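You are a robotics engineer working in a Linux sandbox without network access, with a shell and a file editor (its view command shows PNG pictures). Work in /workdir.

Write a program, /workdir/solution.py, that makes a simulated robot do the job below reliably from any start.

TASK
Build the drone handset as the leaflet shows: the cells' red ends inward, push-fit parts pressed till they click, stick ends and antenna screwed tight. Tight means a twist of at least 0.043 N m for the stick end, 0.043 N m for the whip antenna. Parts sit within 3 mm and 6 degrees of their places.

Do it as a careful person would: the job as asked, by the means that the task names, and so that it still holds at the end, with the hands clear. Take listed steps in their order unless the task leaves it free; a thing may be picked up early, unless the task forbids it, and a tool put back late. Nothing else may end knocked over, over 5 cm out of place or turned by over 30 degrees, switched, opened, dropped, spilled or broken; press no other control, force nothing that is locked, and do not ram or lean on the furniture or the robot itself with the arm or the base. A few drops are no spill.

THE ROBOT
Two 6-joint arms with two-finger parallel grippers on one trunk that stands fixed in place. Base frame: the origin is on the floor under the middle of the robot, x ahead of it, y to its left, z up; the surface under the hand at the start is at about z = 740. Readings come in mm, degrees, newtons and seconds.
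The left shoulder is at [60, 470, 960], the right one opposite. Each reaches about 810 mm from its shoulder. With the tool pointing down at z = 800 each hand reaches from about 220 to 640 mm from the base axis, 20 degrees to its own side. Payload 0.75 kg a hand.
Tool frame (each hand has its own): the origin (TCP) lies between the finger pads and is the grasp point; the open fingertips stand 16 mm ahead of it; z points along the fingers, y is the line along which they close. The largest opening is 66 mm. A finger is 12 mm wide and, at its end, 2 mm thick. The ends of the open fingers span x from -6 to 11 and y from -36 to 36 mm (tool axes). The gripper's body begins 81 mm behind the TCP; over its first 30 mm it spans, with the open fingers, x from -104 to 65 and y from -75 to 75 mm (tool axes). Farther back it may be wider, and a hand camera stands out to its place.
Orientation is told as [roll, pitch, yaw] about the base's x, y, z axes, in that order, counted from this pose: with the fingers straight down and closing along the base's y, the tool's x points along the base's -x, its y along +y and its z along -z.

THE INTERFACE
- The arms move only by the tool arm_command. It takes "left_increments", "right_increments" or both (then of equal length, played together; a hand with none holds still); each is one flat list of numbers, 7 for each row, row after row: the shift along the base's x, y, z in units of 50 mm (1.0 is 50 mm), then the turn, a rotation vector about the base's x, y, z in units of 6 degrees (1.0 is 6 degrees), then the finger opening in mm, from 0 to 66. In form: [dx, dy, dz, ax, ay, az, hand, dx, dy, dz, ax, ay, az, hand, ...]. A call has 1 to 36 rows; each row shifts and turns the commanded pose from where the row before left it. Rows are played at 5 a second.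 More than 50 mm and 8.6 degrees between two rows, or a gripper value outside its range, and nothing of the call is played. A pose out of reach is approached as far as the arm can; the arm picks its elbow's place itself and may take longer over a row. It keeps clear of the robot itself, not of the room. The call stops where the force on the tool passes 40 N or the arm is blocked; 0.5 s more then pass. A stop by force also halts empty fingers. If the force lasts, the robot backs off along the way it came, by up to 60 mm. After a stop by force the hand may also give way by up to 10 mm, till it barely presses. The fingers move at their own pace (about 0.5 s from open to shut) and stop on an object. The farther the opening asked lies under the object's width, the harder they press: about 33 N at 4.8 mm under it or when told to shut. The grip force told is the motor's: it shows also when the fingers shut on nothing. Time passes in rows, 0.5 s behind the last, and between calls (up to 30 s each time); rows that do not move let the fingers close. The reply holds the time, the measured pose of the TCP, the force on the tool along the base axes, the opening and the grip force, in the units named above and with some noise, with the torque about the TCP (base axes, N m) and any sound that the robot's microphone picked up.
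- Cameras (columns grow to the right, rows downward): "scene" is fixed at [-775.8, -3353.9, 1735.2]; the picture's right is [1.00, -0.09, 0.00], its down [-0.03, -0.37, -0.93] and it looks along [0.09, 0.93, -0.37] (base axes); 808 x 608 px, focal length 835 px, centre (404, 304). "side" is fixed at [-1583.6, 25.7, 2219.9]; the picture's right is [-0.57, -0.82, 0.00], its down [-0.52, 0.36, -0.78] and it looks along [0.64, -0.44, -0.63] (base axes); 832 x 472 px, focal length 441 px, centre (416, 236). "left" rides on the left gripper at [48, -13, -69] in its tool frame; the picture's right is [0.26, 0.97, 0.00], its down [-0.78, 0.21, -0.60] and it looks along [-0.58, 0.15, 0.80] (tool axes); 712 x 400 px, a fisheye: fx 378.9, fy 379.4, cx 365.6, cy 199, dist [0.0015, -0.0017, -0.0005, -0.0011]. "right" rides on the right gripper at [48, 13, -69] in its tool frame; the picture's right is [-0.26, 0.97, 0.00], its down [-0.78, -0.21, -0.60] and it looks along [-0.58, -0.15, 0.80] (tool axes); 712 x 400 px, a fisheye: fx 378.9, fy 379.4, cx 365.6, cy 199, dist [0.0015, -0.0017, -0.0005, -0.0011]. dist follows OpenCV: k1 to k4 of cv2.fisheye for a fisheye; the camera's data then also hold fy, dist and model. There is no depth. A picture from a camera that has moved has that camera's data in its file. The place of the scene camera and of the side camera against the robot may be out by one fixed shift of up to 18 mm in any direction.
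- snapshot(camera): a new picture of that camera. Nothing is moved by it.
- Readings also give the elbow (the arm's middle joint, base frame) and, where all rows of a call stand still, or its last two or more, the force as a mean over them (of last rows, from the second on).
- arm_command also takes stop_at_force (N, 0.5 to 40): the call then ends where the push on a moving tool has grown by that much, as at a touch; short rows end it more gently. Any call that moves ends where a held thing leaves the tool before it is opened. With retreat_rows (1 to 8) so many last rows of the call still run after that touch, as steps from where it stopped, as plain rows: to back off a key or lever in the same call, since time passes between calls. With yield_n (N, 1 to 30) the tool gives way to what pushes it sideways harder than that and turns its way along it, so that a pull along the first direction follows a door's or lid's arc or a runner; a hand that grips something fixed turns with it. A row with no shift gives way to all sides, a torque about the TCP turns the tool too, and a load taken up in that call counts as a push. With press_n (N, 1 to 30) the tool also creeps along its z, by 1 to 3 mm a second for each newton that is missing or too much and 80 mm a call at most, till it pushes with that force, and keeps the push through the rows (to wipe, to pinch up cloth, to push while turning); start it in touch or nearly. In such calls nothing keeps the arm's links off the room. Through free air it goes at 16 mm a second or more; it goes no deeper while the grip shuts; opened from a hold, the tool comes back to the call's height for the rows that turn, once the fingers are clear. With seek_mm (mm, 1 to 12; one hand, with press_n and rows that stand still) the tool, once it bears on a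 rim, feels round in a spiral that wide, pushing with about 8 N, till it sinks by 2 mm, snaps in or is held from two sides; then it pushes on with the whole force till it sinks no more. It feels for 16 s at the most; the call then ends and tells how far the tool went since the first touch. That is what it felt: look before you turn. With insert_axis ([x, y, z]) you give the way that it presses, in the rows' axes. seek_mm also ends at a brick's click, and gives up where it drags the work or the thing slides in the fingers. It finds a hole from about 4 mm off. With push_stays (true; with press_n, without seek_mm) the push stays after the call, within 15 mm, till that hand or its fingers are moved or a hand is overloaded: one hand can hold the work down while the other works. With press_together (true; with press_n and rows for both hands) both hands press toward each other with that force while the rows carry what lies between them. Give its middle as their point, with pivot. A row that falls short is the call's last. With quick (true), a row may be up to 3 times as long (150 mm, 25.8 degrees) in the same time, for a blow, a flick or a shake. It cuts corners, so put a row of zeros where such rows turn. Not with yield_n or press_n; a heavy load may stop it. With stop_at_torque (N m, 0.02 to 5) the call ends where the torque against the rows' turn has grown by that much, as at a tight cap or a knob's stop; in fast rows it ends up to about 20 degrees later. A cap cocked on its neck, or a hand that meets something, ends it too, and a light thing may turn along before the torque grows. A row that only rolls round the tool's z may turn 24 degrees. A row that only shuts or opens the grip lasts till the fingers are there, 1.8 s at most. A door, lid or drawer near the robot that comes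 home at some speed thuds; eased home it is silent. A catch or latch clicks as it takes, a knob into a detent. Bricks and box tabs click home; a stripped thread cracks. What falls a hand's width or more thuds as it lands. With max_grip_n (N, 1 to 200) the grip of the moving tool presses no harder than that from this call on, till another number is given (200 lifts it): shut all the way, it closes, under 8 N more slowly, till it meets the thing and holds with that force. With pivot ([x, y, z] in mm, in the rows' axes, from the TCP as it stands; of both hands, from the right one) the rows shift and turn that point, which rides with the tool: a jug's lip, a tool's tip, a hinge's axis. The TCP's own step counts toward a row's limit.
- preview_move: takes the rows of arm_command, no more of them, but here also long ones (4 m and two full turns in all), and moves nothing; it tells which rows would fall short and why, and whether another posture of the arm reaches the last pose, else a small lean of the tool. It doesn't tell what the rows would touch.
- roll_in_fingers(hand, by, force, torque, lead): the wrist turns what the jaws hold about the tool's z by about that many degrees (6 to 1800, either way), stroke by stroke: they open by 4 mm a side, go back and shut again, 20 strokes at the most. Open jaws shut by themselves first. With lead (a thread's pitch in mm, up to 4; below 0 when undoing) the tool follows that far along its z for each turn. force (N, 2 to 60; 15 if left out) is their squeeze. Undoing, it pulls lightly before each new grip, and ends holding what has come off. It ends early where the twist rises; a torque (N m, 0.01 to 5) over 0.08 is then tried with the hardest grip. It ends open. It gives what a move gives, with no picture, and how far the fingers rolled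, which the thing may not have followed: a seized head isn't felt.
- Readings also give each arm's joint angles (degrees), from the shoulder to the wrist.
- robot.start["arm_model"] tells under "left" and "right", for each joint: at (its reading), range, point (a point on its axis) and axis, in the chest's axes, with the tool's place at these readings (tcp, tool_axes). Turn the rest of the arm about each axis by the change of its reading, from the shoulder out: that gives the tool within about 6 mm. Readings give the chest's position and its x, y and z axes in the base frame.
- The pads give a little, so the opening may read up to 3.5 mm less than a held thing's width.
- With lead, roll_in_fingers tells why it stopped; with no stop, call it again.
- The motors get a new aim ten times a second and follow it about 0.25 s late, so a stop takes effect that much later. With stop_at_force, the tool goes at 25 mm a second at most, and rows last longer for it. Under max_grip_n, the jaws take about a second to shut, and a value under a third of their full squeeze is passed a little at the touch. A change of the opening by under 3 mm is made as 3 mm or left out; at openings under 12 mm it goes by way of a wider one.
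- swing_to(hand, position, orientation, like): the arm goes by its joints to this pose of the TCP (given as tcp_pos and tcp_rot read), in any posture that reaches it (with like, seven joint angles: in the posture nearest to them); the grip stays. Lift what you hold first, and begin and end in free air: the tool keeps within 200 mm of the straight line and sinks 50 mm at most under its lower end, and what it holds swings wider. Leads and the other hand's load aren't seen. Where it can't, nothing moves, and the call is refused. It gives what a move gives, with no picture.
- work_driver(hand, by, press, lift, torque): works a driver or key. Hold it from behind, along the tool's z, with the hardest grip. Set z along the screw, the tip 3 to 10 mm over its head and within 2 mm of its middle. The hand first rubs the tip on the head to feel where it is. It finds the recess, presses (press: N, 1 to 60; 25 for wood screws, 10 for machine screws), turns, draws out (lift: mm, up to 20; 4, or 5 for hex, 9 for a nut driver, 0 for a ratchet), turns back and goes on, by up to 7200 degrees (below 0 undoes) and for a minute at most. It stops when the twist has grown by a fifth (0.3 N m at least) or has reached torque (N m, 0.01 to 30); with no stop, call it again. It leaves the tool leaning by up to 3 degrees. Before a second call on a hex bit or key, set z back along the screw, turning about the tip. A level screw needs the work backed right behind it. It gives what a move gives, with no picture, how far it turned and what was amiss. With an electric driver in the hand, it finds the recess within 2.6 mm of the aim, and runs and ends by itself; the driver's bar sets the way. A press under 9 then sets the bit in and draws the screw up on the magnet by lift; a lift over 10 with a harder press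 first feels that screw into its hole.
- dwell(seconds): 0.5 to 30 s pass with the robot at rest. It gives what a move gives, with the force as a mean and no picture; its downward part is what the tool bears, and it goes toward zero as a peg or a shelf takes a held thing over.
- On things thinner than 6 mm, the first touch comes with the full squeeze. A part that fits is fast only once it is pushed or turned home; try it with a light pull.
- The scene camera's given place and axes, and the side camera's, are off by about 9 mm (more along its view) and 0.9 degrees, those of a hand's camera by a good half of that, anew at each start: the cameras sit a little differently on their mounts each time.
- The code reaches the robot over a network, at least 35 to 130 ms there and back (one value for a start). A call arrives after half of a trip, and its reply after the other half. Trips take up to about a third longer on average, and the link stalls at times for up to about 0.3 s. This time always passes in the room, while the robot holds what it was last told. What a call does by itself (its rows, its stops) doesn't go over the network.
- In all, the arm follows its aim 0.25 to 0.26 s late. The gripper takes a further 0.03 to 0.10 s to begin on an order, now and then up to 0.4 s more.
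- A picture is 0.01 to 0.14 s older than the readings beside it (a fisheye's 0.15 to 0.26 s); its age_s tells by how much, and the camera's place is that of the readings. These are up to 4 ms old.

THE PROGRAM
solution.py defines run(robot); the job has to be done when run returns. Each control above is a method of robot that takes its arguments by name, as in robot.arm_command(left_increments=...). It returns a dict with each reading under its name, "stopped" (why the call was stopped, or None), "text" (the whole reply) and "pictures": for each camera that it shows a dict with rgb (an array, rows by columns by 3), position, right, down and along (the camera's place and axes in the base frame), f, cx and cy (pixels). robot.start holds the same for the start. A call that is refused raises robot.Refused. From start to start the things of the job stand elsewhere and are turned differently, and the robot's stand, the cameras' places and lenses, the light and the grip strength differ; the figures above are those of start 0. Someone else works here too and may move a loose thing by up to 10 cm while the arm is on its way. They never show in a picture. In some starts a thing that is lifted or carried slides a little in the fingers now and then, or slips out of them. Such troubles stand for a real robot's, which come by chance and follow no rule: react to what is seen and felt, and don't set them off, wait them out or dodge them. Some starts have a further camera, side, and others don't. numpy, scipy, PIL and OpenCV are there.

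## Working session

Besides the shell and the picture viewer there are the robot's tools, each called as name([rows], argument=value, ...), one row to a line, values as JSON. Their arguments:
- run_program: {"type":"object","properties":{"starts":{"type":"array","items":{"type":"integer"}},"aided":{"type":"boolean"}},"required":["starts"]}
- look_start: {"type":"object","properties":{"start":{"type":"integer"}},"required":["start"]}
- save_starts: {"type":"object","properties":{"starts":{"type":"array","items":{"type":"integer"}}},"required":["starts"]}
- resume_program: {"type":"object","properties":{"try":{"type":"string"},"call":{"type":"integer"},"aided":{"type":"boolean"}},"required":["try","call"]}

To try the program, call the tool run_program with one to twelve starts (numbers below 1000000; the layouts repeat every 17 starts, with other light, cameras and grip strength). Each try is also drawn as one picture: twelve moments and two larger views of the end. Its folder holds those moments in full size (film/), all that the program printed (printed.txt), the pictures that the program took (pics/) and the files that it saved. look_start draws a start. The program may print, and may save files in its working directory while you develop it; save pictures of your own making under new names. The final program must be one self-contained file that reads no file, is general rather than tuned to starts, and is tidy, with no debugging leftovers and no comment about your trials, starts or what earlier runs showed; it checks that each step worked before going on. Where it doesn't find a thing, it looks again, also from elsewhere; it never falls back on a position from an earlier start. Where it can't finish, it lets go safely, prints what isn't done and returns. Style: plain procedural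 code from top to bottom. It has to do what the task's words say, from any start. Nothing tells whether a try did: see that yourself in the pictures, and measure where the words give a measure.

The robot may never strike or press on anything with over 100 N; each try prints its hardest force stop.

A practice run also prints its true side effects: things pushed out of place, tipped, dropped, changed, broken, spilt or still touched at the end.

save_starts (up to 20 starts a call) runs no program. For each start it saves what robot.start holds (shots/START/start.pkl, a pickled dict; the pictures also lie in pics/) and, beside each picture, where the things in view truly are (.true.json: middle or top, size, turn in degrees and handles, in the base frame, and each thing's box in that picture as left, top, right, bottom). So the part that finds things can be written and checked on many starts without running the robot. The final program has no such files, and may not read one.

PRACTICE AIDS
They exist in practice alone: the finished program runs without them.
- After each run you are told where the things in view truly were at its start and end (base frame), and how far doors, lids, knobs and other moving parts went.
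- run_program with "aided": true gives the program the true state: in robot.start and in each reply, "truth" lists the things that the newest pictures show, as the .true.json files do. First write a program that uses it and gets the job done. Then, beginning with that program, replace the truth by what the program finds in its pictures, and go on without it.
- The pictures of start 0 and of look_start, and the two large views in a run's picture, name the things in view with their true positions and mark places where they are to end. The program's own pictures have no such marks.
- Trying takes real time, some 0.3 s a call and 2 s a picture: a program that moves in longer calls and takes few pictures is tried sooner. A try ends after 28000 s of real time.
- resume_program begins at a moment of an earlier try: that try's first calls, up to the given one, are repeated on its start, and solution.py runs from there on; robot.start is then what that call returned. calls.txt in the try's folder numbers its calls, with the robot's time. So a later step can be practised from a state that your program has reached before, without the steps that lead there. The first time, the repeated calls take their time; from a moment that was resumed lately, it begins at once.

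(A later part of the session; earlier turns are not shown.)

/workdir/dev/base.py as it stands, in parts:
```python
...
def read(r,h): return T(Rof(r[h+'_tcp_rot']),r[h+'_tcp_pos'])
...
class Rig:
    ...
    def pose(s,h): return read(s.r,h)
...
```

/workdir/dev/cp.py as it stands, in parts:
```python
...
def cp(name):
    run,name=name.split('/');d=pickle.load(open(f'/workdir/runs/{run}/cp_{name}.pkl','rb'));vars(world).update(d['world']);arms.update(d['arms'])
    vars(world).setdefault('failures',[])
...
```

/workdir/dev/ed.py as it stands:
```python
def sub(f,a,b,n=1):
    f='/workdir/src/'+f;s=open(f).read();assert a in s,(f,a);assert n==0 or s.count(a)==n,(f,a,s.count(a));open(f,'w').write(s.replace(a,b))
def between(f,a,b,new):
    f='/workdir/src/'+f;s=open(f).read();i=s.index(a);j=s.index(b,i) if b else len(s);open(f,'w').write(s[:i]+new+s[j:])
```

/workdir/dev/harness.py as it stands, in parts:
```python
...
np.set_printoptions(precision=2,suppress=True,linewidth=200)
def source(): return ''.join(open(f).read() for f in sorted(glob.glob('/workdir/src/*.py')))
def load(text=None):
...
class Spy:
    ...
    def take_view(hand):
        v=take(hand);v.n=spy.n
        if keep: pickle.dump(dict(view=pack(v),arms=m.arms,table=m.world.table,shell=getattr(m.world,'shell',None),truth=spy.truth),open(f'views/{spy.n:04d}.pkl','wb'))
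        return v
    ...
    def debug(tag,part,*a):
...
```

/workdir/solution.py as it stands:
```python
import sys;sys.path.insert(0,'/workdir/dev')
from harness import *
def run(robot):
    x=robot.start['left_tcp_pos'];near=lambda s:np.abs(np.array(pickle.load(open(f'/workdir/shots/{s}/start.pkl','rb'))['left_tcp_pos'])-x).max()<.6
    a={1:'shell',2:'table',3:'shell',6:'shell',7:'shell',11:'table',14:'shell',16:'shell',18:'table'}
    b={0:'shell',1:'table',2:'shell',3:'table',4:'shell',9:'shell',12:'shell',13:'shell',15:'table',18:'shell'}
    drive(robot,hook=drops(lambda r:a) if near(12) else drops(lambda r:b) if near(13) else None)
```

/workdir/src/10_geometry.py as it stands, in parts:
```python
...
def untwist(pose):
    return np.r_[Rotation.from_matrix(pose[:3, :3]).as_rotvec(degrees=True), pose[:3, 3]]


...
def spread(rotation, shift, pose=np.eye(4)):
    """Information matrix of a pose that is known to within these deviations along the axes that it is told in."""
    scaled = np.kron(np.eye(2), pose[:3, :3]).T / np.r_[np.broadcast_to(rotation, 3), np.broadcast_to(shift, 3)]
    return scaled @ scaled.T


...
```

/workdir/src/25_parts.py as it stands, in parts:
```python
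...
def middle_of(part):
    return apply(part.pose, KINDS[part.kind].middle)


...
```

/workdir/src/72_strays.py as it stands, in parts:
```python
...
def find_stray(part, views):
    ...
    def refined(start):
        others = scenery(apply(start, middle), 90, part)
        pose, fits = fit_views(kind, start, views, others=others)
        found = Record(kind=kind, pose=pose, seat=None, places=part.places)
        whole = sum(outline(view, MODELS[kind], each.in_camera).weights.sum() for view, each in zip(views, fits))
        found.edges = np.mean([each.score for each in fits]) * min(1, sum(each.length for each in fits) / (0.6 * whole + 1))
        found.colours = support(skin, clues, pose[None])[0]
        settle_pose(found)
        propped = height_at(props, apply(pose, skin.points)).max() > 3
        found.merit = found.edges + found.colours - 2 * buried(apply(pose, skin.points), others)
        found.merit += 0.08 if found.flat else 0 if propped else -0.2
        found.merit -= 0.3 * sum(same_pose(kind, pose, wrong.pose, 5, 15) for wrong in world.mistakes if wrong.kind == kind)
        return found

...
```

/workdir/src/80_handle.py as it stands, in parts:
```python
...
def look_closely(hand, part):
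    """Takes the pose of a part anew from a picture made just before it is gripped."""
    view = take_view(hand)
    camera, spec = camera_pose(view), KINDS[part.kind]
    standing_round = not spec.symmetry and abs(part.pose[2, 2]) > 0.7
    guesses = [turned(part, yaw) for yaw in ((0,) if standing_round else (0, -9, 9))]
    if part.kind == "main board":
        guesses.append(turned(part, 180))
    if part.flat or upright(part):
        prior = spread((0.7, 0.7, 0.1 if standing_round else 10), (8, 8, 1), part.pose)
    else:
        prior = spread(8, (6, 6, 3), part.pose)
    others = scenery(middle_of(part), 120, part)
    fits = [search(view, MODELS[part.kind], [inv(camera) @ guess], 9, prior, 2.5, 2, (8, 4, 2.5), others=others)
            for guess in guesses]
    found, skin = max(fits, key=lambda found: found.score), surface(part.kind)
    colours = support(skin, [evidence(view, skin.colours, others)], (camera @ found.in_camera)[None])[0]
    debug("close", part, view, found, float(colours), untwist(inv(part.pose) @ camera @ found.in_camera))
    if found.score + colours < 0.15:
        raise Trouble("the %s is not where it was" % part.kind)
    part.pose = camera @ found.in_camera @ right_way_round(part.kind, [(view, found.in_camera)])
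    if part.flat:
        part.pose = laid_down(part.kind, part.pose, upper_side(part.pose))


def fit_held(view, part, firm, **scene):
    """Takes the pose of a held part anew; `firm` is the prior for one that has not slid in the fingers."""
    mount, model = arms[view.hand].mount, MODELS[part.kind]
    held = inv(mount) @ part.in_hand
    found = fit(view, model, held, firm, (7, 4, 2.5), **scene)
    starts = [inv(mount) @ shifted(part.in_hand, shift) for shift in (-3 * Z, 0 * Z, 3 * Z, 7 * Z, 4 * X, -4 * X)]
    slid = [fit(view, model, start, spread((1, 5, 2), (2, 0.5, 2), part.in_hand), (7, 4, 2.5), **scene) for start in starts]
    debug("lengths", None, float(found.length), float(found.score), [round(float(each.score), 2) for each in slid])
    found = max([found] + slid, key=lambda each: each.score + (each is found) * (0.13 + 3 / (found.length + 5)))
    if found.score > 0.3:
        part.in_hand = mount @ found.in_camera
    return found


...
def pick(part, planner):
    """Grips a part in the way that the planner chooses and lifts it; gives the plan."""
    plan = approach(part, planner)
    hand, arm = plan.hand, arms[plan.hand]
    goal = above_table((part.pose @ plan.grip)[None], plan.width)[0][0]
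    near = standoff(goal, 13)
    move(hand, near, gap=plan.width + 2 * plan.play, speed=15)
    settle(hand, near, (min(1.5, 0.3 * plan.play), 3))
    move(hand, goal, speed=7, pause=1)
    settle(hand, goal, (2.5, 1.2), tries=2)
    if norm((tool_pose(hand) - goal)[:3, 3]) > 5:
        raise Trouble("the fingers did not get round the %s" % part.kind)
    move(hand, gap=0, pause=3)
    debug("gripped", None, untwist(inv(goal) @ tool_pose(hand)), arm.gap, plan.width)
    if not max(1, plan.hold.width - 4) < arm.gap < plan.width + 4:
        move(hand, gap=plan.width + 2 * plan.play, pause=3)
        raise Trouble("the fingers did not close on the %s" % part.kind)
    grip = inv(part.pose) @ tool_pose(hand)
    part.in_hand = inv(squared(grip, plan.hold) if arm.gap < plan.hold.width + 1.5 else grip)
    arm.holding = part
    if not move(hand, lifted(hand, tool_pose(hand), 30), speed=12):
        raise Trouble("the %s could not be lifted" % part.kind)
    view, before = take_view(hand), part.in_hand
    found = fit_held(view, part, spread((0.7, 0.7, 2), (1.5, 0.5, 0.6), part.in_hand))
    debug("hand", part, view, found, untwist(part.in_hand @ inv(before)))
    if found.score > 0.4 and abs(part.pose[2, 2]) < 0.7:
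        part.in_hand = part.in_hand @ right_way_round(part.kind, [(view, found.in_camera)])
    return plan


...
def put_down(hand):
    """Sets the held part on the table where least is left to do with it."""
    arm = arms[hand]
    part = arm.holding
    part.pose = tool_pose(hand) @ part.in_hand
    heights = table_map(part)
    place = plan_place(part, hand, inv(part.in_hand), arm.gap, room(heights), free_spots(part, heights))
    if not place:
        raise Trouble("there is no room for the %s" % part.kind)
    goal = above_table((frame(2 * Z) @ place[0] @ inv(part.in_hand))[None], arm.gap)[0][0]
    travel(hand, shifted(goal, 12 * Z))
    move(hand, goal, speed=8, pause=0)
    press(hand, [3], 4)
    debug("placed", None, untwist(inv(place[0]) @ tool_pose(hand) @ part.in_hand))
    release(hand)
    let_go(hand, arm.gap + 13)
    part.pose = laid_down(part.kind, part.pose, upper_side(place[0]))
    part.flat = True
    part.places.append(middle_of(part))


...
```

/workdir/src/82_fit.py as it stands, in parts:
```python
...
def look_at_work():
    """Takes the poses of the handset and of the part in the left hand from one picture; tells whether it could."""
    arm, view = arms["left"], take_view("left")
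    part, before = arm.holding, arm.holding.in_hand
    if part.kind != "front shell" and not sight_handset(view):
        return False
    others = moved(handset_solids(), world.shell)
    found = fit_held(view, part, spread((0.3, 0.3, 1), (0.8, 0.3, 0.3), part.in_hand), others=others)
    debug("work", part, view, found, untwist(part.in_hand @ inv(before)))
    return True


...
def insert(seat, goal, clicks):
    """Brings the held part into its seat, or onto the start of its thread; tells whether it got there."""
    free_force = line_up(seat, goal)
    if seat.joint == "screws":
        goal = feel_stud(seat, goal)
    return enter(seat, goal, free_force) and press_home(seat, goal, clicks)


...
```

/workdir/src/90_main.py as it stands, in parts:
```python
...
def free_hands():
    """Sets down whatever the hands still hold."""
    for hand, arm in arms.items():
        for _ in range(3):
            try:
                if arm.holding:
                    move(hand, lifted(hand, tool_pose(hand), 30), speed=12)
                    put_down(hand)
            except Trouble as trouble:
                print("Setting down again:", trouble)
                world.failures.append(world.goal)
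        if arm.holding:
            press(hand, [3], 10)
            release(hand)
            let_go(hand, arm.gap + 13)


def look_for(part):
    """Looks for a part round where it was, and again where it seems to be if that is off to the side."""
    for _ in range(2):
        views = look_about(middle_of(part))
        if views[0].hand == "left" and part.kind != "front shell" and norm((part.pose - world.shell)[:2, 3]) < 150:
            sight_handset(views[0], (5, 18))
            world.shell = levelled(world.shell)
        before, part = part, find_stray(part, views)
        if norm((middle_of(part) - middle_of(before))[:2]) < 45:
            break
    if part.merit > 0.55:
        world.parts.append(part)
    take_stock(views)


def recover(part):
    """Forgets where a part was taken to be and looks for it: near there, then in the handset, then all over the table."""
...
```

```bash
cd /workdir && python3 - <<'E'
import sys;sys.path.insert(0,'dev')
from ed import *
sub('90_main.py','    if part.merit > 0.55:\n','    if part.merit > 0.55 and part.edges > 0.2:\n')
sub('90_main.py','''    world.failures.append(world.goal)
    recover(part)
''','''    world.failures.append(world.goal)
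    if not any(arm.holding for arm in arms.values()):
        world.mistakes.append(Record(kind=part.kind, pose=part.pose))
    recover(part)
''')
sub('72_strays.py','found.merit -= 0.3 * sum(','found.merit -= 0.2 * sum(')
sub('80_handle.py','''    view, before = take_view(hand), part.in_hand
''','''    view = take_view(hand)
    before = part.in_hand  # debug
''')
sub('82_fit.py','''    part, before = arm.holding, arm.holding.in_hand
''','''    part = arm.holding
    before = part.in_hand  # debug
''')
sub('82_fit.py','''    found = fit_held(view, part, spread((0.3, 0.3, 1), (0.8, 0.3, 0.3), part.in_hand), others=others)
    debug("work", part, view, found, untwist(part.in_hand @ inv(before)))
''','''    seen = fit_held(view, part, spread((0.3, 0.3, 1), (0.8, 0.3, 0.3), part.in_hand), others=others)
    debug("work", part, view, seen, untwist(part.in_hand @ inv(before)))
''')
E
cat > dev/build.py <<'E'
import glob,re,sys,subprocess
s=''.join(open(f).read() for f in sorted(glob.glob('/workdir/src/*.py')))
s='\n'.join(l for l in s.split('\n') if not l.strip().startswith('debug(') and not l.endswith('# debug'))
s=s.replace('    seen = fit_held(','    fit_held(')
s=re.sub(r'\n{4,}','\n\n\n',s)
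assert 'debug' not in s
out=sys.argv[1] if len(sys.argv)>1 else '/workdir/solution.py'
open(out,'w').write(s);compile(s,out,'exec')
L=s.split('\n');print(len(L),'lines; long:',[(i+1,len(l)) for i,l in enumerate(L) if len(l)>130])
E
python3 dev/build.py /tmp/sol.py; python3 -m pyflakes /tmp/sol.py; grep -n "mistakes" src/*.py | cut -c1-150; cat dev/det.py | head -40
```

```text
2317 lines; long: [(2117, 135)]
src/50_calibration.py:11:    world.failures, world.mistakes, world.doubts = [], [], []
src/72_strays.py:144:        found.merit -= 0.2 * sum(same_pose(kind, pose, wrong.pose, 5, 15) for wrong in world.mistakes if wrong.kind == kind)
src/90_main.py:74:        world.mistakes.append(Record(kind=part.kind, pose=part.pose))
import sys;sys.path.insert(0,'/workdir/dev')
from surv import *
NAMES={'cooling fan':'fan','round cell':'cell','round speaker':'speaker','stick gimbal':'gimbal','toggle switch':'switch','trim knob':'knob','handset front shell':'front shell','whip antenna':'antenna'}
for s in map(int,sys.argv[1:]):
    m,S=survey(s);V=[unpack(m,d) for d in S[:27]];m.world.parts=[];t=time.time()
    C=m.find_parts(V);T=truth(s);print('START',s,'t',round(time.time()-t),len(C),'missing',[k for k in m.KINDS if m.missing(k)])
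    for p in sorted(C,key=lambda p:(p.kind,-p.merit)):
        pts=m.MODELS[p.kind].points;c=m.apply(p.pose,(pts.min(0)+pts.max(0))/2);acc=any(p is q for q in m.world.parts)
        ts=[t for t in T if NAMES.get(t['name'],t['name'])==p.kind and np.linalg.norm(t['centre']-c)<12]
        if (acc and (p.merit<.6 or not p.flat or (ts and np.linalg.norm(c-ts[0]['centre'])>3))) or (not acc and p.merit>.3 and not ts): print('+' if acc else '-',p.kind,round(p.merit,2),c.round(),'tilt',round(m.angle(p.pose[:3,2],m.Z)),*([(c-ts[0]['centre']).round(1),ts[0]['tilt']] if ts else ['??']),getattr(p,'flat',''))
    pickle.dump(m.world.parts,open(f'/tmp/parts{s}.pkl','wb'))
python3.13: No module named pyflakes
```

```bash
cd /workdir && ./go && cat solution.py && rm -rf src_bak3 && cp -r src src_bak3
```

```text
import sys;sys.path.insert(0,'/workdir/dev')
from harness import *
def run(robot): drive(robot,None,19)
```

run_program(starts=[14,15,16,8,6,9,10,11], aided=true)

```text
start 14: the program ran to its end; ended at 2370 s after 1362 calls; force stops 3, the hardest at 40 N; side effects: none; picture: runs/044_start14/film.png
truly, at the start (base frame, mm): main board middle [333.0, 507.0, 746.0], turned 125.0 degrees; round speaker middle [320.0, -171.0, 745.0], turned -177.0 degrees; round cell middle [676.0, -279.0, 749.0], turned -88.0 degrees; stick gimbal middle [400.0, 277.0, 763.0], turned -113.0 degrees; round cell middle [313.0, 119.0, 749.0], turned -56.0 degrees; stick gimbal middle [320.0, 308.0, 763.0], turned 2.0 degrees; radio module middle [638.0, 70.0, 747.0], turned -160.0 degrees; cooling fan middle [336.0, -51.0, 744.0], turned 87.0 degrees; display middle [356.0, -260.0, 750.0], turned -101.0 degrees; stick end middle [258.0, -154.0, 746.0],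 turned -136.0 degrees; trim knob middle [365.0, -311.0, 747.0], turned 53.0 degrees; stick end middle [333.0, 9.0, 746.0], turned 75.0 degrees; trim knob middle [649.0, -161.0, 747.0], turned -126.0 degrees; toggle switch middle [624.0, -299.0, 747.0], turned 56.0 degrees; toggle switch middle [404.0, -181.0, 747.0], turned 2.0 degrees; toggle switch middle [624.0, -57.0, 747.0], turned 43.0 degrees
truly, at the end (base frame, mm): main board middle [453.0, 117.0, 752.0], turned -95.0 degrees; stick gimbal middle [446.0, 63.0, 769.0], turned 175.0 degrees; round cell middle [395.0, 69.0, 760.0], turned 85.0 degrees; stick gimbal middle [455.0, 172.0, 769.0], turned -5.0 degrees; display middle [438.0, 118.0, 764.0], turned 85.0 degrees; stick end middle [446.0, 63.0, 794.0], turned 15.0 degrees; trim knob middle [499.0, 89.0, 784.0], turned -161.0 degrees; stick end middle [455.0, 172.0, 794.0], turned 88.0 degrees; trim knob middle [503.0, 137.0, 784.0], turned -70.0 degrees; toggle switch middle [506.0, 187.0, 770.0], turned -6.0 degrees; toggle switch middle [495.0, 64.0, 770.0], turned 85.0 degrees; toggle switch middle [504.0, 162.0, 770.0], turned -5.0 degrees; toggle switch middle [493.0, 39.0, 770.0], turned 175.0 degrees; handset front shell middle [448.0, 118.0, 774.0], turned -95.0 degrees; whip antenna middle [504.0, 113.0, 815.0], turned -109.0 degrees; boxed camera middle [330.0, -468.0, 756.0], turned -90.0 degrees
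Trying again: the radio module did not go into its place
Trying again: the front shell did not go into its place
{'swing_to': 131, 'arm_command': 2946, 'snapshot': 341} calls 1362 sim 2370.2 real 4246 fitted 19 [] rss 306 cpu 507

start 15: the program ran to its end; ended at 2903 s after 1515 calls; force stops 0; side effects: none; picture: runs/044_start15/film.png
truly, at the start (base frame, mm): main board middle [332.0, 393.0, 746.0], turned 134.0 degrees; round speaker middle [603.0, -238.0, 745.0], turned 42.0 degrees; round cell middle [427.0, -191.0, 749.0], turned -95.0 degrees; stick gimbal middle [284.0, 23.0, 763.0], turned 119.0 degrees; round cell middle [590.0, 104.0, 749.0], turned 135.0 degrees; stick gimbal middle [344.0, 583.0, 763.0], turned 177.0 degrees; radio module middle [303.0, 150.0, 747.0], turned -84.0 degrees; cooling fan middle [424.0, -5.0, 744.0], turned 93.0 degrees; display middle [557.0, -315.0, 750.0], turned 163.0 degrees; stick end middle [312.0, -122.0, 746.0], turned 114.0 degrees; trim knob middle [687.0, -173.0, 747.0], turned 22.0 degrees; stick end middle [552.0, 14.0, 746.0], turned 118.0 degrees; trim knob middle [314.0, -170.0, 747.0], turned -35.0 degrees; toggle switch middle [330.0, 91.0, 747.0], turned -178.0 degrees; toggle switch middle [476.0, -325.0, 747.0], turned -160.0 degrees; toggle switch middle [363.0, -164.0, 747.0], turned -110.0 degrees
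truly, at the end (base frame, mm): main board middle [448.0, 247.0, 752.0], turned -91.0 degrees; round cell middle [393.0, 195.0, 760.0], turned 89.0 degrees; stick gimbal middle [445.0, 303.0, 769.0], turned 89.0 degrees; round cell middle [394.0, 300.0, 760.0], turned -90.0 degrees; stick gimbal middle [444.0, 192.0, 769.0], turned 90.0 degrees; display middle [432.0, 247.0, 765.0], turned 89.0 degrees; stick end middle [445.0, 303.0, 794.0], turned 2.0 degrees; trim knob middle [496.0, 271.0, 784.0], turned 125.0 degrees; stick end middle [444.0, 192.0, 794.0], turned 40.0 degrees; trim knob middle [495.0, 223.0, 784.0], turned -77.0 degrees; toggle switch middle [493.0, 173.0, 770.0], turned 90.0 degrees; toggle switch middle [495.0, 321.0, 770.0], turned -91.0 degrees; toggle switch middle [493.0, 198.0, 770.0], turned 90.0 degrees; toggle switch middle [494.0, 296.0, 770.0], turned -1.0 degrees; handset front shell middle [442.0, 247.0, 774.0], turned -91.0 degrees; whip antenna middle [499.0, 247.0, 815.0], turned -105.0 degrees
Trying again: the display is not where it was
Trying again: a part slipped out of the fingers
Trying again: the fingers did not close on the switch
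Trying again: the switch is not where it was
Trying again: the stick end was not seen twice in the same place
Trying again: the fingers did not get round the stick end
Trying again: the antenna is not where it was
{'swing_to': 108, 'arm_command': 3133, 'snapshot': 526} calls 1515 sim 2902.8 real 5040 fitted 19 [] rss 302 cpu 904

start 16: the program ran to its end; ended at 2013 s after 1202 calls; force stops 0; side effects: none; picture: runs/044_start16/film.png
truly, at the start (base frame, mm): main board middle [358.0, 371.0, 746.0], turned 11.0 degrees; round speaker middle [284.0, 84.0, 745.0], turned -115.0 degrees; round cell middle [356.0, -84.0, 749.0], turned -12.0 degrees; stick gimbal middle [505.0, 391.0, 763.0], turned 23.0 degrees; round cell middle [601.0, 164.0, 749.0], turned 29.0 degrees; stick gimbal middle [352.0, 554.0, 763.0], turned -15.0 degrees; radio module middle [337.0, 176.0, 747.0], turned 49.0 degrees; cooling fan middle [369.0, 85.0, 744.0], turned -15.0 degrees; display middle [322.0, -172.0, 750.0], turned -72.0 degrees; stick end middle [400.0, -12.0, 750.0], turned -137.0 degrees; trim knob middle [277.0, -87.0, 747.0], turned -115.0 degrees; stick end middle [300.0, 300.0, 746.0], turned 47.0 degrees; trim knob middle [372.0, -134.0, 747.0], turned 85.0 degrees; toggle switch middle [644.0, -82.0, 747.0], turned 48.0 degrees; toggle switch middle [438.0, -148.0, 747.0], turned -121.0 degrees; toggle switch middle [644.0, -140.0, 747.0], turned -55.0 degrees
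truly, at the end (base frame, mm): main board middle [450.0, 228.0, 752.0], turned -90.0 degrees; round cell middle [396.0, 281.0, 760.0], turned -90.0 degrees; stick gimbal middle [447.0, 283.0, 769.0], turned -1.0 degrees; round cell middle [396.0, 175.0, 760.0], turned 90.0 degrees; stick gimbal middle [447.0, 173.0, 769.0], turned -1.0 degrees; display middle [434.0, 228.0, 765.0], turned -90.0 degrees; stick end middle [447.0, 173.0, 794.0], turned -103.0 degrees; trim knob middle [498.0, 204.0, 784.0], turned 171.0 degrees; stick end middle [447.0, 283.0, 794.0], turned -88.0 degrees; trim knob middle [498.0, 252.0, 784.0], turned 40.0 degrees; toggle switch middle [496.0, 179.0, 770.0], turned 91.0 degrees; toggle switch middle [497.0, 277.0, 770.0], turned 90.0 degrees; toggle switch middle [497.0, 302.0, 770.0], turned -1.0 degrees; toggle switch middle [497.0, 154.0, 770.0], turned 90.0 degrees; handset front shell middle [444.0, 228.0, 774.0], turned -90.0 degrees; whip antenna middle [501.0, 228.0, 815.0], turned -102.0 degrees
Trying again: the stick end was not seen twice in the same place
Trying again: the fingers did not close on the antenna
{'swing_to': 94, 'arm_command': 2401, 'snapshot': 328} calls 1202 sim 2013.4 real 3639 fitted 19 [] rss 297 cpu 482

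start 8: the program ran to its end; ended at 2076 s after 1252 calls; force stops 0; side effects: none; picture: runs/044_start8/film.png
truly, at the start (base frame, mm): main board middle [484.0, 489.0, 746.0], turned -10.0 degrees; round speaker middle [404.0, -274.0, 745.0], turned -100.0 degrees; round cell middle [416.0, 238.0, 749.0], turned 122.0 degrees; stick gimbal middle [434.0, 377.0, 763.0], turned 29.0 degrees; round cell middle [650.0, 112.0, 749.0], turned 28.0 degrees; stick gimbal middle [321.0, 418.0, 763.0], turned -80.0 degrees; radio module middle [380.0, 56.0, 747.0], turned -141.0 degrees; cooling fan middle [359.0, -50.0, 744.0], turned 0.0 degrees; display middle [349.0, -244.0, 750.0], turned 13.0 degrees; stick end middle [484.0, -207.0, 746.0], turned 154.0 degrees; trim knob middle [343.0, -307.0, 747.0], turned -19.0 degrees; stick end middle [628.0, -389.0, 746.0], turned 21.0 degrees; trim knob middle [388.0, -333.0, 747.0], turned -15.0 degrees; toggle switch middle [539.0, -366.0, 747.0], turned 33.0 degrees; toggle switch middle [684.0, -322.0, 747.0], turned -113.0 degrees; toggle switch middle [667.0, -160.0, 747.0], turned -65.0 degrees
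truly, at the end (base frame, mm): main board middle [452.0, 235.0, 752.0], turned -90.0 degrees; round cell middle [397.0, 183.0, 760.0], turned 90.0 degrees; stick gimbal middle [449.0, 291.0, 769.0], turned -1.0 degrees; round cell middle [397.0, 289.0, 760.0], turned -90.0 degrees; stick gimbal middle [448.0, 180.0, 769.0], turned -91.0 degrees; display middle [436.0, 235.0, 765.0], turned 90.0 degrees; stick end middle [448.0, 180.0, 794.0], turned 41.0 degrees; trim knob middle [499.0, 211.0, 784.0], turned 131.0 degrees; stick end middle [449.0, 291.0, 794.0], turned -58.0 degrees; trim knob middle [500.0, 259.0, 784.0], turned 149.0 degrees; toggle switch middle [497.0, 186.0, 770.0], turned 180.0 degrees; toggle switch middle [498.0, 284.0, 770.0], turned 90.0 degrees; toggle switch middle [498.0, 309.0, 770.0], turned 89.0 degrees; toggle switch middle [497.0, 161.0, 770.0], turned 0.0 degrees; handset front shell middle [445.0, 235.0, 774.0], turned -91.0 degrees; whip antenna middle [502.0, 235.0, 815.0], turned -102.0 degrees
truly, parts that move: brown carton left bottom flap turns from 90 (shut) to 0 (open) degrees: 0 at the start, 0 to 0 on the way, 0 at the end
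{'swing_to': 102, 'arm_command': 2552, 'snapshot': 317} calls 1252 sim 2075.8 real 3657 fitted 19 [] rss 288 cpu 403

start 6: the program ran to its end; ended at 1093 s after 578 calls; force stops 0; side effects: none; picture: runs/044_start6/film.png
truly, at the start (base frame, mm): main board middle [351.0, 414.0, 746.0], turned -87.0 degrees; round speaker middle [305.0, -151.0, 745.0], turned 76.0 degrees; round cell middle [358.0, 289.0, 749.0], turned 16.0 degrees; stick gimbal middle [454.0, 486.0, 763.0], turned 93.0 degrees; round cell middle [361.0, -113.0, 749.0], turned 86.0 degrees; stick gimbal middle [350.0, 533.0, 763.0], turned 68.0 degrees; radio module middle [322.0, 92.0, 747.0], turned -177.0 degrees; cooling fan middle [393.0, -184.0, 744.0], turned 168.0 degrees; display middle [312.0, 184.0, 750.0], turned 157.0 degrees; stick end middle [512.0, -56.0, 746.0], turned 167.0 degrees; trim knob middle [282.0, 41.0, 747.0], turned 100.0 degrees; stick end middle [281.0, -25.0, 746.0], turned -132.0 degrees; trim knob middle [707.0, -204.0, 747.0], turned 163.0 degrees; toggle switch middle [640.0, -254.0, 747.0], turned 108.0 degrees; toggle switch middle [280.0, -96.0, 747.0], turned 75.0 degrees; toggle switch middle [343.0, 19.0, 749.0], turned 89.0 degrees
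truly, at the end (base frame, mm): main board middle [430.0, 139.0, 752.0], turned -89.0 degrees; stick gimbal middle [428.0, 84.0, 769.0], turned 1.0 degrees; stick gimbal middle [426.0, 195.0, 769.0], turned 1.0 degrees; radio module middle [449.0, 140.0, 761.0], turned -89.0 degrees; cooling fan middle [449.0, 139.0, 768.0], turned -89.0 degrees; display middle [414.0, 139.0, 765.0], turned 91.0 degrees; stick end middle [512.0, -56.0, 746.0], turned 167.0 degrees; trim knob middle [285.0, 135.0, 747.0], turned 100.0 degrees; stick end middle [281.0, -25.0, 746.0], turned -132.0 degrees; trim knob middle [707.0, -204.0, 747.0], turned 163.0 degrees; toggle switch middle [475.0, 214.0, 770.0], turned 91.0 degrees; toggle switch middle [475.0, 189.0, 770.0], turned -89.0 degrees; toggle switch middle [477.0, 66.0, 770.0], turned 91.0 degrees; toggle switch middle [476.0, 91.0, 770.0], turned 91.0 degrees; handset front shell middle [523.0, 344.0, 755.0], turned -86.0 degrees; whip antenna middle [462.0, -197.0, 786.0], turned -89.0 degrees
truly, parts that move: brown carton left bottom flap turns from 90 (shut) to 0 (open) degrees: 0 at the start, 0 to 0 on the way, 0 at the end
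Trying again: a part slipped out of the fingers
END error("OpenCV(4.12.0) /io/opencv/modules/imgproc/src/imgwarp.cpp:1713: error: (-215:Assertion failed) dst.cols < SHRT_MAX && dst.rows < SHRT_MAX && src.cols < SHRT_MAX && src.rows < SHRT_MAX in function 'remap'\n")
{'swing_to': 39, 'arm_command': 1087, 'snapshot': 266} calls 578 sim 1092.5 real 2043 fitted 13 [] rss 292 cpu 349

start 9: the program ran to its end; ended at 2111 s after 1216 calls; force stops 0; side effects: none; picture: runs/044_start9/film.png
truly, at the start (base frame, mm): main board middle [539.0, 286.0, 746.0], turned 59.0 degrees; round speaker middle [442.0, -237.0, 745.0], turned -179.0 degrees; round cell middle [590.0, 92.0, 749.0], turned -171.0 degrees; stick gimbal middle [330.0, 53.0, 763.0], turned 13.0 degrees; round cell middle [599.0, 150.0, 749.0], turned -44.0 degrees; stick gimbal middle [376.0, 423.0, 763.0], turned -50.0 degrees; radio module middle [335.0, 137.0, 747.0], turned 57.0 degrees; cooling fan middle [446.0, -65.0, 744.0], turned -75.0 degrees; display middle [298.0, 188.0, 750.0], turned 1.0 degrees; stick end middle [429.0, -166.0, 746.0], turned 112.0 degrees; trim knob middle [300.0, -184.0, 747.0], turned 37.0 degrees; stick end middle [376.0, -193.0, 746.0], turned -142.0 degrees; trim knob middle [304.0, -234.0, 747.0], turned 48.0 degrees; toggle switch middle [363.0, -141.0, 747.0], turned -54.0 degrees; toggle switch middle [645.0, -188.0, 747.0], turned 80.0 degrees; toggle switch middle [301.0, -66.0, 747.0], turned -162.0 degrees
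truly, at the end (base frame, mm): main board middle [456.0, 158.0, 752.0], turned -91.0 degrees; round cell middle [403.0, 212.0, 760.0], turned -91.0 degrees; stick gimbal middle [452.0, 103.0, 769.0], turned -2.0 degrees; round cell middle [401.0, 106.0, 760.0], turned 89.0 degrees; stick gimbal middle [454.0, 213.0, 769.0], turned -2.0 degrees; display middle [440.0, 158.0, 765.0], turned 89.0 degrees; stick end middle [454.0, 213.0, 794.0], turned -170.0 degrees; trim knob middle [504.0, 133.0, 784.0], turned -9.0 degrees; stick end middle [452.0, 103.0, 794.0], turned -58.0 degrees; trim knob middle [505.0, 181.0, 784.0], turned -147.0 degrees; toggle switch middle [500.0, 83.0, 770.0], turned -1.0 degrees; toggle switch middle [501.0, 108.0, 770.0], turned 89.0 degrees; toggle switch middle [503.0, 206.0, 770.0], turned -1.0 degrees; toggle switch middle [504.0, 231.0, 770.0], turned 89.0 degrees; handset front shell middle [450.0, 158.0, 774.0], turned -91.0 degrees; whip antenna middle [507.0, 157.0, 815.0], turned -108.0 degrees
Trying again: a part slipped out of the fingers
Trying again: the fingers did not close on the switch
Trying again: the fingers did not get round the switch
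{'swing_to': 96, 'arm_command': 2551, 'snapshot': 333} calls 1216 sim 2110.6 real 3780 fitted 19 [] rss 297 cpu 475

start 10: the program ran to its end; ended at 2107 s after 1210 calls; force stops 0; side effects: none; picture: runs/044_start10/film.png
truly, at the start (base frame, mm): main board middle [358.0, 376.0, 746.0], turned 175.0 degrees; round speaker middle [426.0, -246.0, 745.0], turned 118.0 degrees; round cell middle [386.0, 11.0, 749.0], turned -161.0 degrees; stick gimbal middle [385.0, 225.0, 763.0], turned -166.0 degrees; round cell middle [390.0, -52.0, 749.0], turned 16.0 degrees; stick gimbal middle [355.0, 121.0, 763.0], turned 6.0 degrees; radio module middle [525.0, -376.0, 747.0], turned 17.0 degrees; cooling fan middle [640.0, -46.0, 744.0], turned -30.0 degrees; display middle [339.0, -223.0, 750.0], turned -113.0 degrees; stick end middle [542.0, 212.0, 746.0], turned 135.0 degrees; trim knob middle [673.0, -199.0, 747.0], turned -174.0 degrees; stick end middle [401.0, 117.0, 746.0], turned 105.0 degrees; toggle switch middle [428.0, -191.0, 747.0], turned -164.0 degrees; toggle switch middle [334.0, -162.0, 747.0], turned -137.0 degrees; toggle switch middle [703.0, -305.0, 747.0], turned -121.0 degrees; toggle switch middle [430.0, -328.0, 747.0], turned 159.0 degrees
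truly, at the end (base frame, mm): main board middle [509.0, 236.0, 752.0], turned -96.0 degrees; stick gimbal middle [500.0, 182.0, 769.0], turned -6.0 degrees; stick gimbal middle [512.0, 291.0, 769.0], turned -6.0 degrees; display middle [493.0, 237.0, 764.0], turned -96.0 degrees; stick end middle [500.0, 182.0, 794.0], turned -124.0 degrees; trim knob middle [554.0, 207.0, 784.0], turned -132.0 degrees; stick end middle [512.0, 291.0, 794.0], turned -175.0 degrees; trim knob middle [559.0, 254.0, 784.0], turned -36.0 degrees; toggle switch middle [549.0, 182.0, 770.0], turned 84.0 degrees; toggle switch middle [546.0, 157.0, 770.0], turned -6.0 degrees; toggle switch middle [563.0, 304.0, 770.0], turned -7.0 degrees; toggle switch middle [560.0, 279.0, 770.0], turned -97.0 degrees; handset front shell middle [503.0, 236.0, 774.0], turned -97.0 degrees; whip antenna middle [560.0, 230.0, 815.0], turned -95.0 degrees; boxed camera middle [380.0, -468.0, 756.0], turned -90.0 degrees; boxed receiver middle [383.0, -386.0, 751.0], turned -93.0 degrees
Trying again: the antenna is not where it was
{'swing_to': 102, 'arm_command': 2499, 'snapshot': 327} calls 1210 sim 2106.8 real 3656 fitted 19 [] rss 301 cpu 418

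start 11: the program ran to its end; ended at 2642 s after 1772 calls; force stops 0; side effects: none; picture: runs/044_start11/film.png
truly, at the start (base frame, mm): main board middle [425.0, 448.0, 746.0], turned -36.0 degrees; round speaker middle [419.0, -153.0, 745.0], turned 40.0 degrees; round cell middle [268.0, -151.0, 749.0], turned -74.0 degrees; stick gimbal middle [327.0, 334.0, 763.0], turned 55.0 degrees; round cell middle [314.0, 117.0, 749.0], turned 78.0 degrees; stick gimbal middle [317.0, 563.0, 763.0], turned -130.0 degrees; radio module middle [360.0, 106.0, 747.0], turned 5.0 degrees; cooling fan middle [636.0, -283.0, 744.0], turned -66.0 degrees; display middle [465.0, -284.0, 750.0], turned -178.0 degrees; stick end middle [635.0, -40.0, 746.0], turned -19.0 degrees; trim knob middle [404.0, -277.0, 747.0], turned 85.0 degrees; stick end middle [308.0, -252.0, 746.0], turned -169.0 degrees; trim knob middle [529.0, -259.0, 747.0], turned -4.0 degrees; toggle switch middle [413.0, -322.0, 747.0], turned -149.0 degrees; toggle switch middle [416.0, -228.0, 747.0], turned -17.0 degrees; toggle switch middle [527.0, -2.0, 747.0], turned 94.0 degrees
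truly, at the end (base frame, mm): main board middle [459.0, 237.0, 752.0], turned -90.0 degrees; stick gimbal middle [456.0, 182.0, 769.0], turned -180.0 degrees; stick gimbal middle [457.0, 293.0, 769.0], turned 90.0 degrees; display middle [443.0, 237.0, 765.0], turned -90.0 degrees; trim knob middle [507.0, 213.0, 784.0], turned -111.0 degrees; stick end middle [456.0, 182.0, 794.0], turned -138.0 degrees; trim knob middle [507.0, 261.0, 784.0], turned -19.0 degrees; toggle switch middle [505.0, 311.0, 770.0], turned -90.0 degrees; toggle switch middle [505.0, 188.0, 770.0], turned 90.0 degrees; toggle switch middle [505.0, 286.0, 770.0], turned -90.0 degrees; toggle switch middle [505.0, 163.0, 770.0], turned 0.0 degrees; handset front shell middle [453.0, 237.0, 774.0], turned -90.0 degrees; whip antenna middle [510.0, 237.0, 815.0], turned -104.0 degrees; boxed camera middle [330.0, -418.0, 756.0], turned -90.0 degrees; boxed motor middle [327.0, -502.0, 758.0], turned -91.0 degrees; boxed receiver middle [333.0, -336.0, 751.0], turned -93.0 degrees
truly, parts that move: brown carton left bottom flap turns from 90 (shut) to 0 (open) degrees: 0 at the start, 0 to 0 on the way, 0 at the end; brown carton front bottom flap turns from 90 (shut) to 0 (open) degrees: 0 at the start, 0 to 0 on the way, 0 at the end
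Trying again: a part slipped out of the fingers
SKIPPED the stick end could not be fitted
{'swing_to': 75, 'arm_command': 2642, 'snapshot': 886} calls 1772 sim 2642.0 real 4366 fitted 18 [] rss 294 cpu 444
```

```bash
cd /workdir; tail -n 22 runs/044_start6/trace.txt | cut -c1-200; grep -n "slipped\|TROUBLE" runs/044_start6/trace.txt | cut -c1-120; grep -n "def sample" -A10 src/30_vision.py
```

```text
[572]   swin l 0 {'position': [523.5375111766865, 283.81235775889144, 871.0248941005074], 'orientation': [1.2447800279953303, -2.55864730966332, 1.7227936016229413], 'like': [22.7, 34.3, 0.0, 78.7, -2
[572] # TROUBLE a part slipped out of the fingers
[573]   arm_ l 5  [444.2, 264.1, 861.4] [-0.3, 5.6, 0.0] F [10.51, -4.97, -2.16] g 66.1 0.2 t 1087.3  
[575]   arm_ l 8  [466.3, 306.3, 873.4] [-3.1, 16.8, -40.0] F [-11.83, 4.44, 0.0] g 66.1 0.1 t 1090.0  
[577]   arm_ l 8  [482.0, 352.7, 862.7] [-1.6, 8.3, -80.3] F [11.26, -4.61, -2.33] g 66.1 0.1 t 1092.5  
[578] # END error("OpenCV(4.12.0) /io/opencv/modules/imgproc/src/imgwarp.cpp:1713: error: (-215:Assertion failed) dst.cols < SHRT_MAX && dst.rows < SHRT_MAX && src.cols < SHRT_MAX && src.rows < SHRT_M
[578] Traceback (most recent call last):
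  File "/workdir/dev/harness.py", line 113, in drive
    m.fill(m.SEATS[k])
    ~~~~~~^^^^^^^^^^^^
  File "main.py", line 2293, in fill
  File "main.py", line 2276, in work_toward
  File "main.py", line 2242, in attempt
  File "main.py", line 2221, in recover
  File "main.py", line 2208, in look_for
  File "main.py", line 1434, in find_stray
  File "main.py", line 1398, in flat_poses
  File "main.py", line 621, in scan
  File "main.py", line 621, in <genexpr>
cv2.error: OpenCV(4.12.0) /io/opencv/modules/imgproc/src/imgwarp.cpp:1713: error: (-215:Assertion failed) dst.cols < SHRT_MAX && dst.rows < SHRT_MAX && src.cols < SHRT_MAX && src.rows < SHRT_MAX in fu


826:[572] # TROUBLE a part slipped out of the fingers
23:def sample(image, pixels):
24-    """Values of an image at a two-dimensional array of pixels."""
25-    return cv2.remap(image, pixels.astype(np.float32), None, cv2.INTER_CUBIC, borderMode=cv2.BORDER_REPLICATE)
26-
27-
28-def silhouette(solids, in_camera, grow=0):
29-    """Mask of the pixels that these solids cover."""
30-    mask = np.zeros((HEIGHT, WIDTH), np.uint8)
31-    for solid in solids:
32-        points = np.concatenate([solid.starts + (solid.ends - solid.starts) * share for share in (0, 0.25, 0.5, 0.75)])
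33-        points = apply(in_camera, points)
```

```bash
cd /workdir && grep -n "TROUBLE\|# stray\|SKIPPED\|# SEAT" runs/044_start11/trace.txt | cut -c1-220 | tail -22
```

```text
137:[151] # SEAT 1 display real 709
201:[192] # SEAT 2 radio module real 828
235:[212] # SEAT 3 fan real 878
310:[262] # SEAT 4 cell real 993
347:[283] # SEAT 5 cell real 1041
382:[311] # TROUBLE a part slipped out of the fingers
387:[317] # stray cell [(0.8, 0.49), (0.77, 0.42), (0.7, 0.47)] [409.2  77.6 747.7] [0. 0. 1.] True TRUE 411 77 739 -116 7
391:[323] # stray cell [(0.84, 0.84), (0.78, 0.84), (0.78, 0.74)] [408.6  77.4 747.7] [0. 0. 1.] True TRUE 411 77 739 -116 7
431:[346] # SEAT 6 speaker real 1277
487:[382] # SEAT 7 switch real 1369
529:[405] # SEAT 8 switch real 1428
594:[446] # SEAT 9 switch real 1555
652:[483] # SEAT 10 switch real 1671
716:[523] # SEAT 11 gimbal real 1783
767:[550] # SEAT 12 gimbal real 1864
809:[574] # SEAT 13 front shell real 1931
849:[600] # SEAT 14 knob real 2022
917:[640] # SEAT 15 knob real 2150
973:[675] # SEAT 16 stick end real 2245
1201:[858] # SEAT 17 stick end real 2694
1608:[1642] # SKIPPED the stick end could not be fitted
1610:[1642] # SEAT 18 antenna real 4071
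```

```bash
cd /workdir && C=200 ./ts 044_start11 858 935 | head -30; grep -n "# parts" runs/044_start11/trace.txt | cut -c1-300; python3 - <<'E'
import sys;sys.path.insert(0,'dev')
from cp import *
m=cp('044_start11/done16');m=m[0] if isinstance(m,tuple) else m
for p in m.world.parts:
    if p.seat is None: print(p.kind,m.middle_of(p).round(),p.pose[:3,2].round(2),p.flat,getattr(p,'merit',0),p.places)
print(m.world.failures and len(m.world.failures))
E
cat dev/cp.py
```

```text
[858] # SEAT 17 stick end real 2694
66:[103] # parts [('antenna', 0.78, np.False_), ('radio module', 0.39, np.True_)] missing []
import sys;sys.path.insert(0,'/workdir/dev')
from harness import *
m=load();globals().update({k:v for k,v in vars(m).items() if not k.startswith('__')})
world.mistakes=[]
def cp(name):
    run,name=name.split('/');d=pickle.load(open(f'/workdir/runs/{run}/cp_{name}.pkl','rb'));vars(world).update(d['world']);arms.update(d['arms'])
    vars(world).setdefault('failures',[])
def get(run,n):
    d=pickle.load(open(f'runs/{run}/views/{n:04d}.pkl','rb'));arms.update(d['arms']);world.table=d['table'];world.shell=d['shell'];return unpack(m,d['view']),dTraceback (most recent call last):
  File "<stdin>", line 4, in <module>
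AttributeError: 'NoneType' object has no attribute 'world'
```

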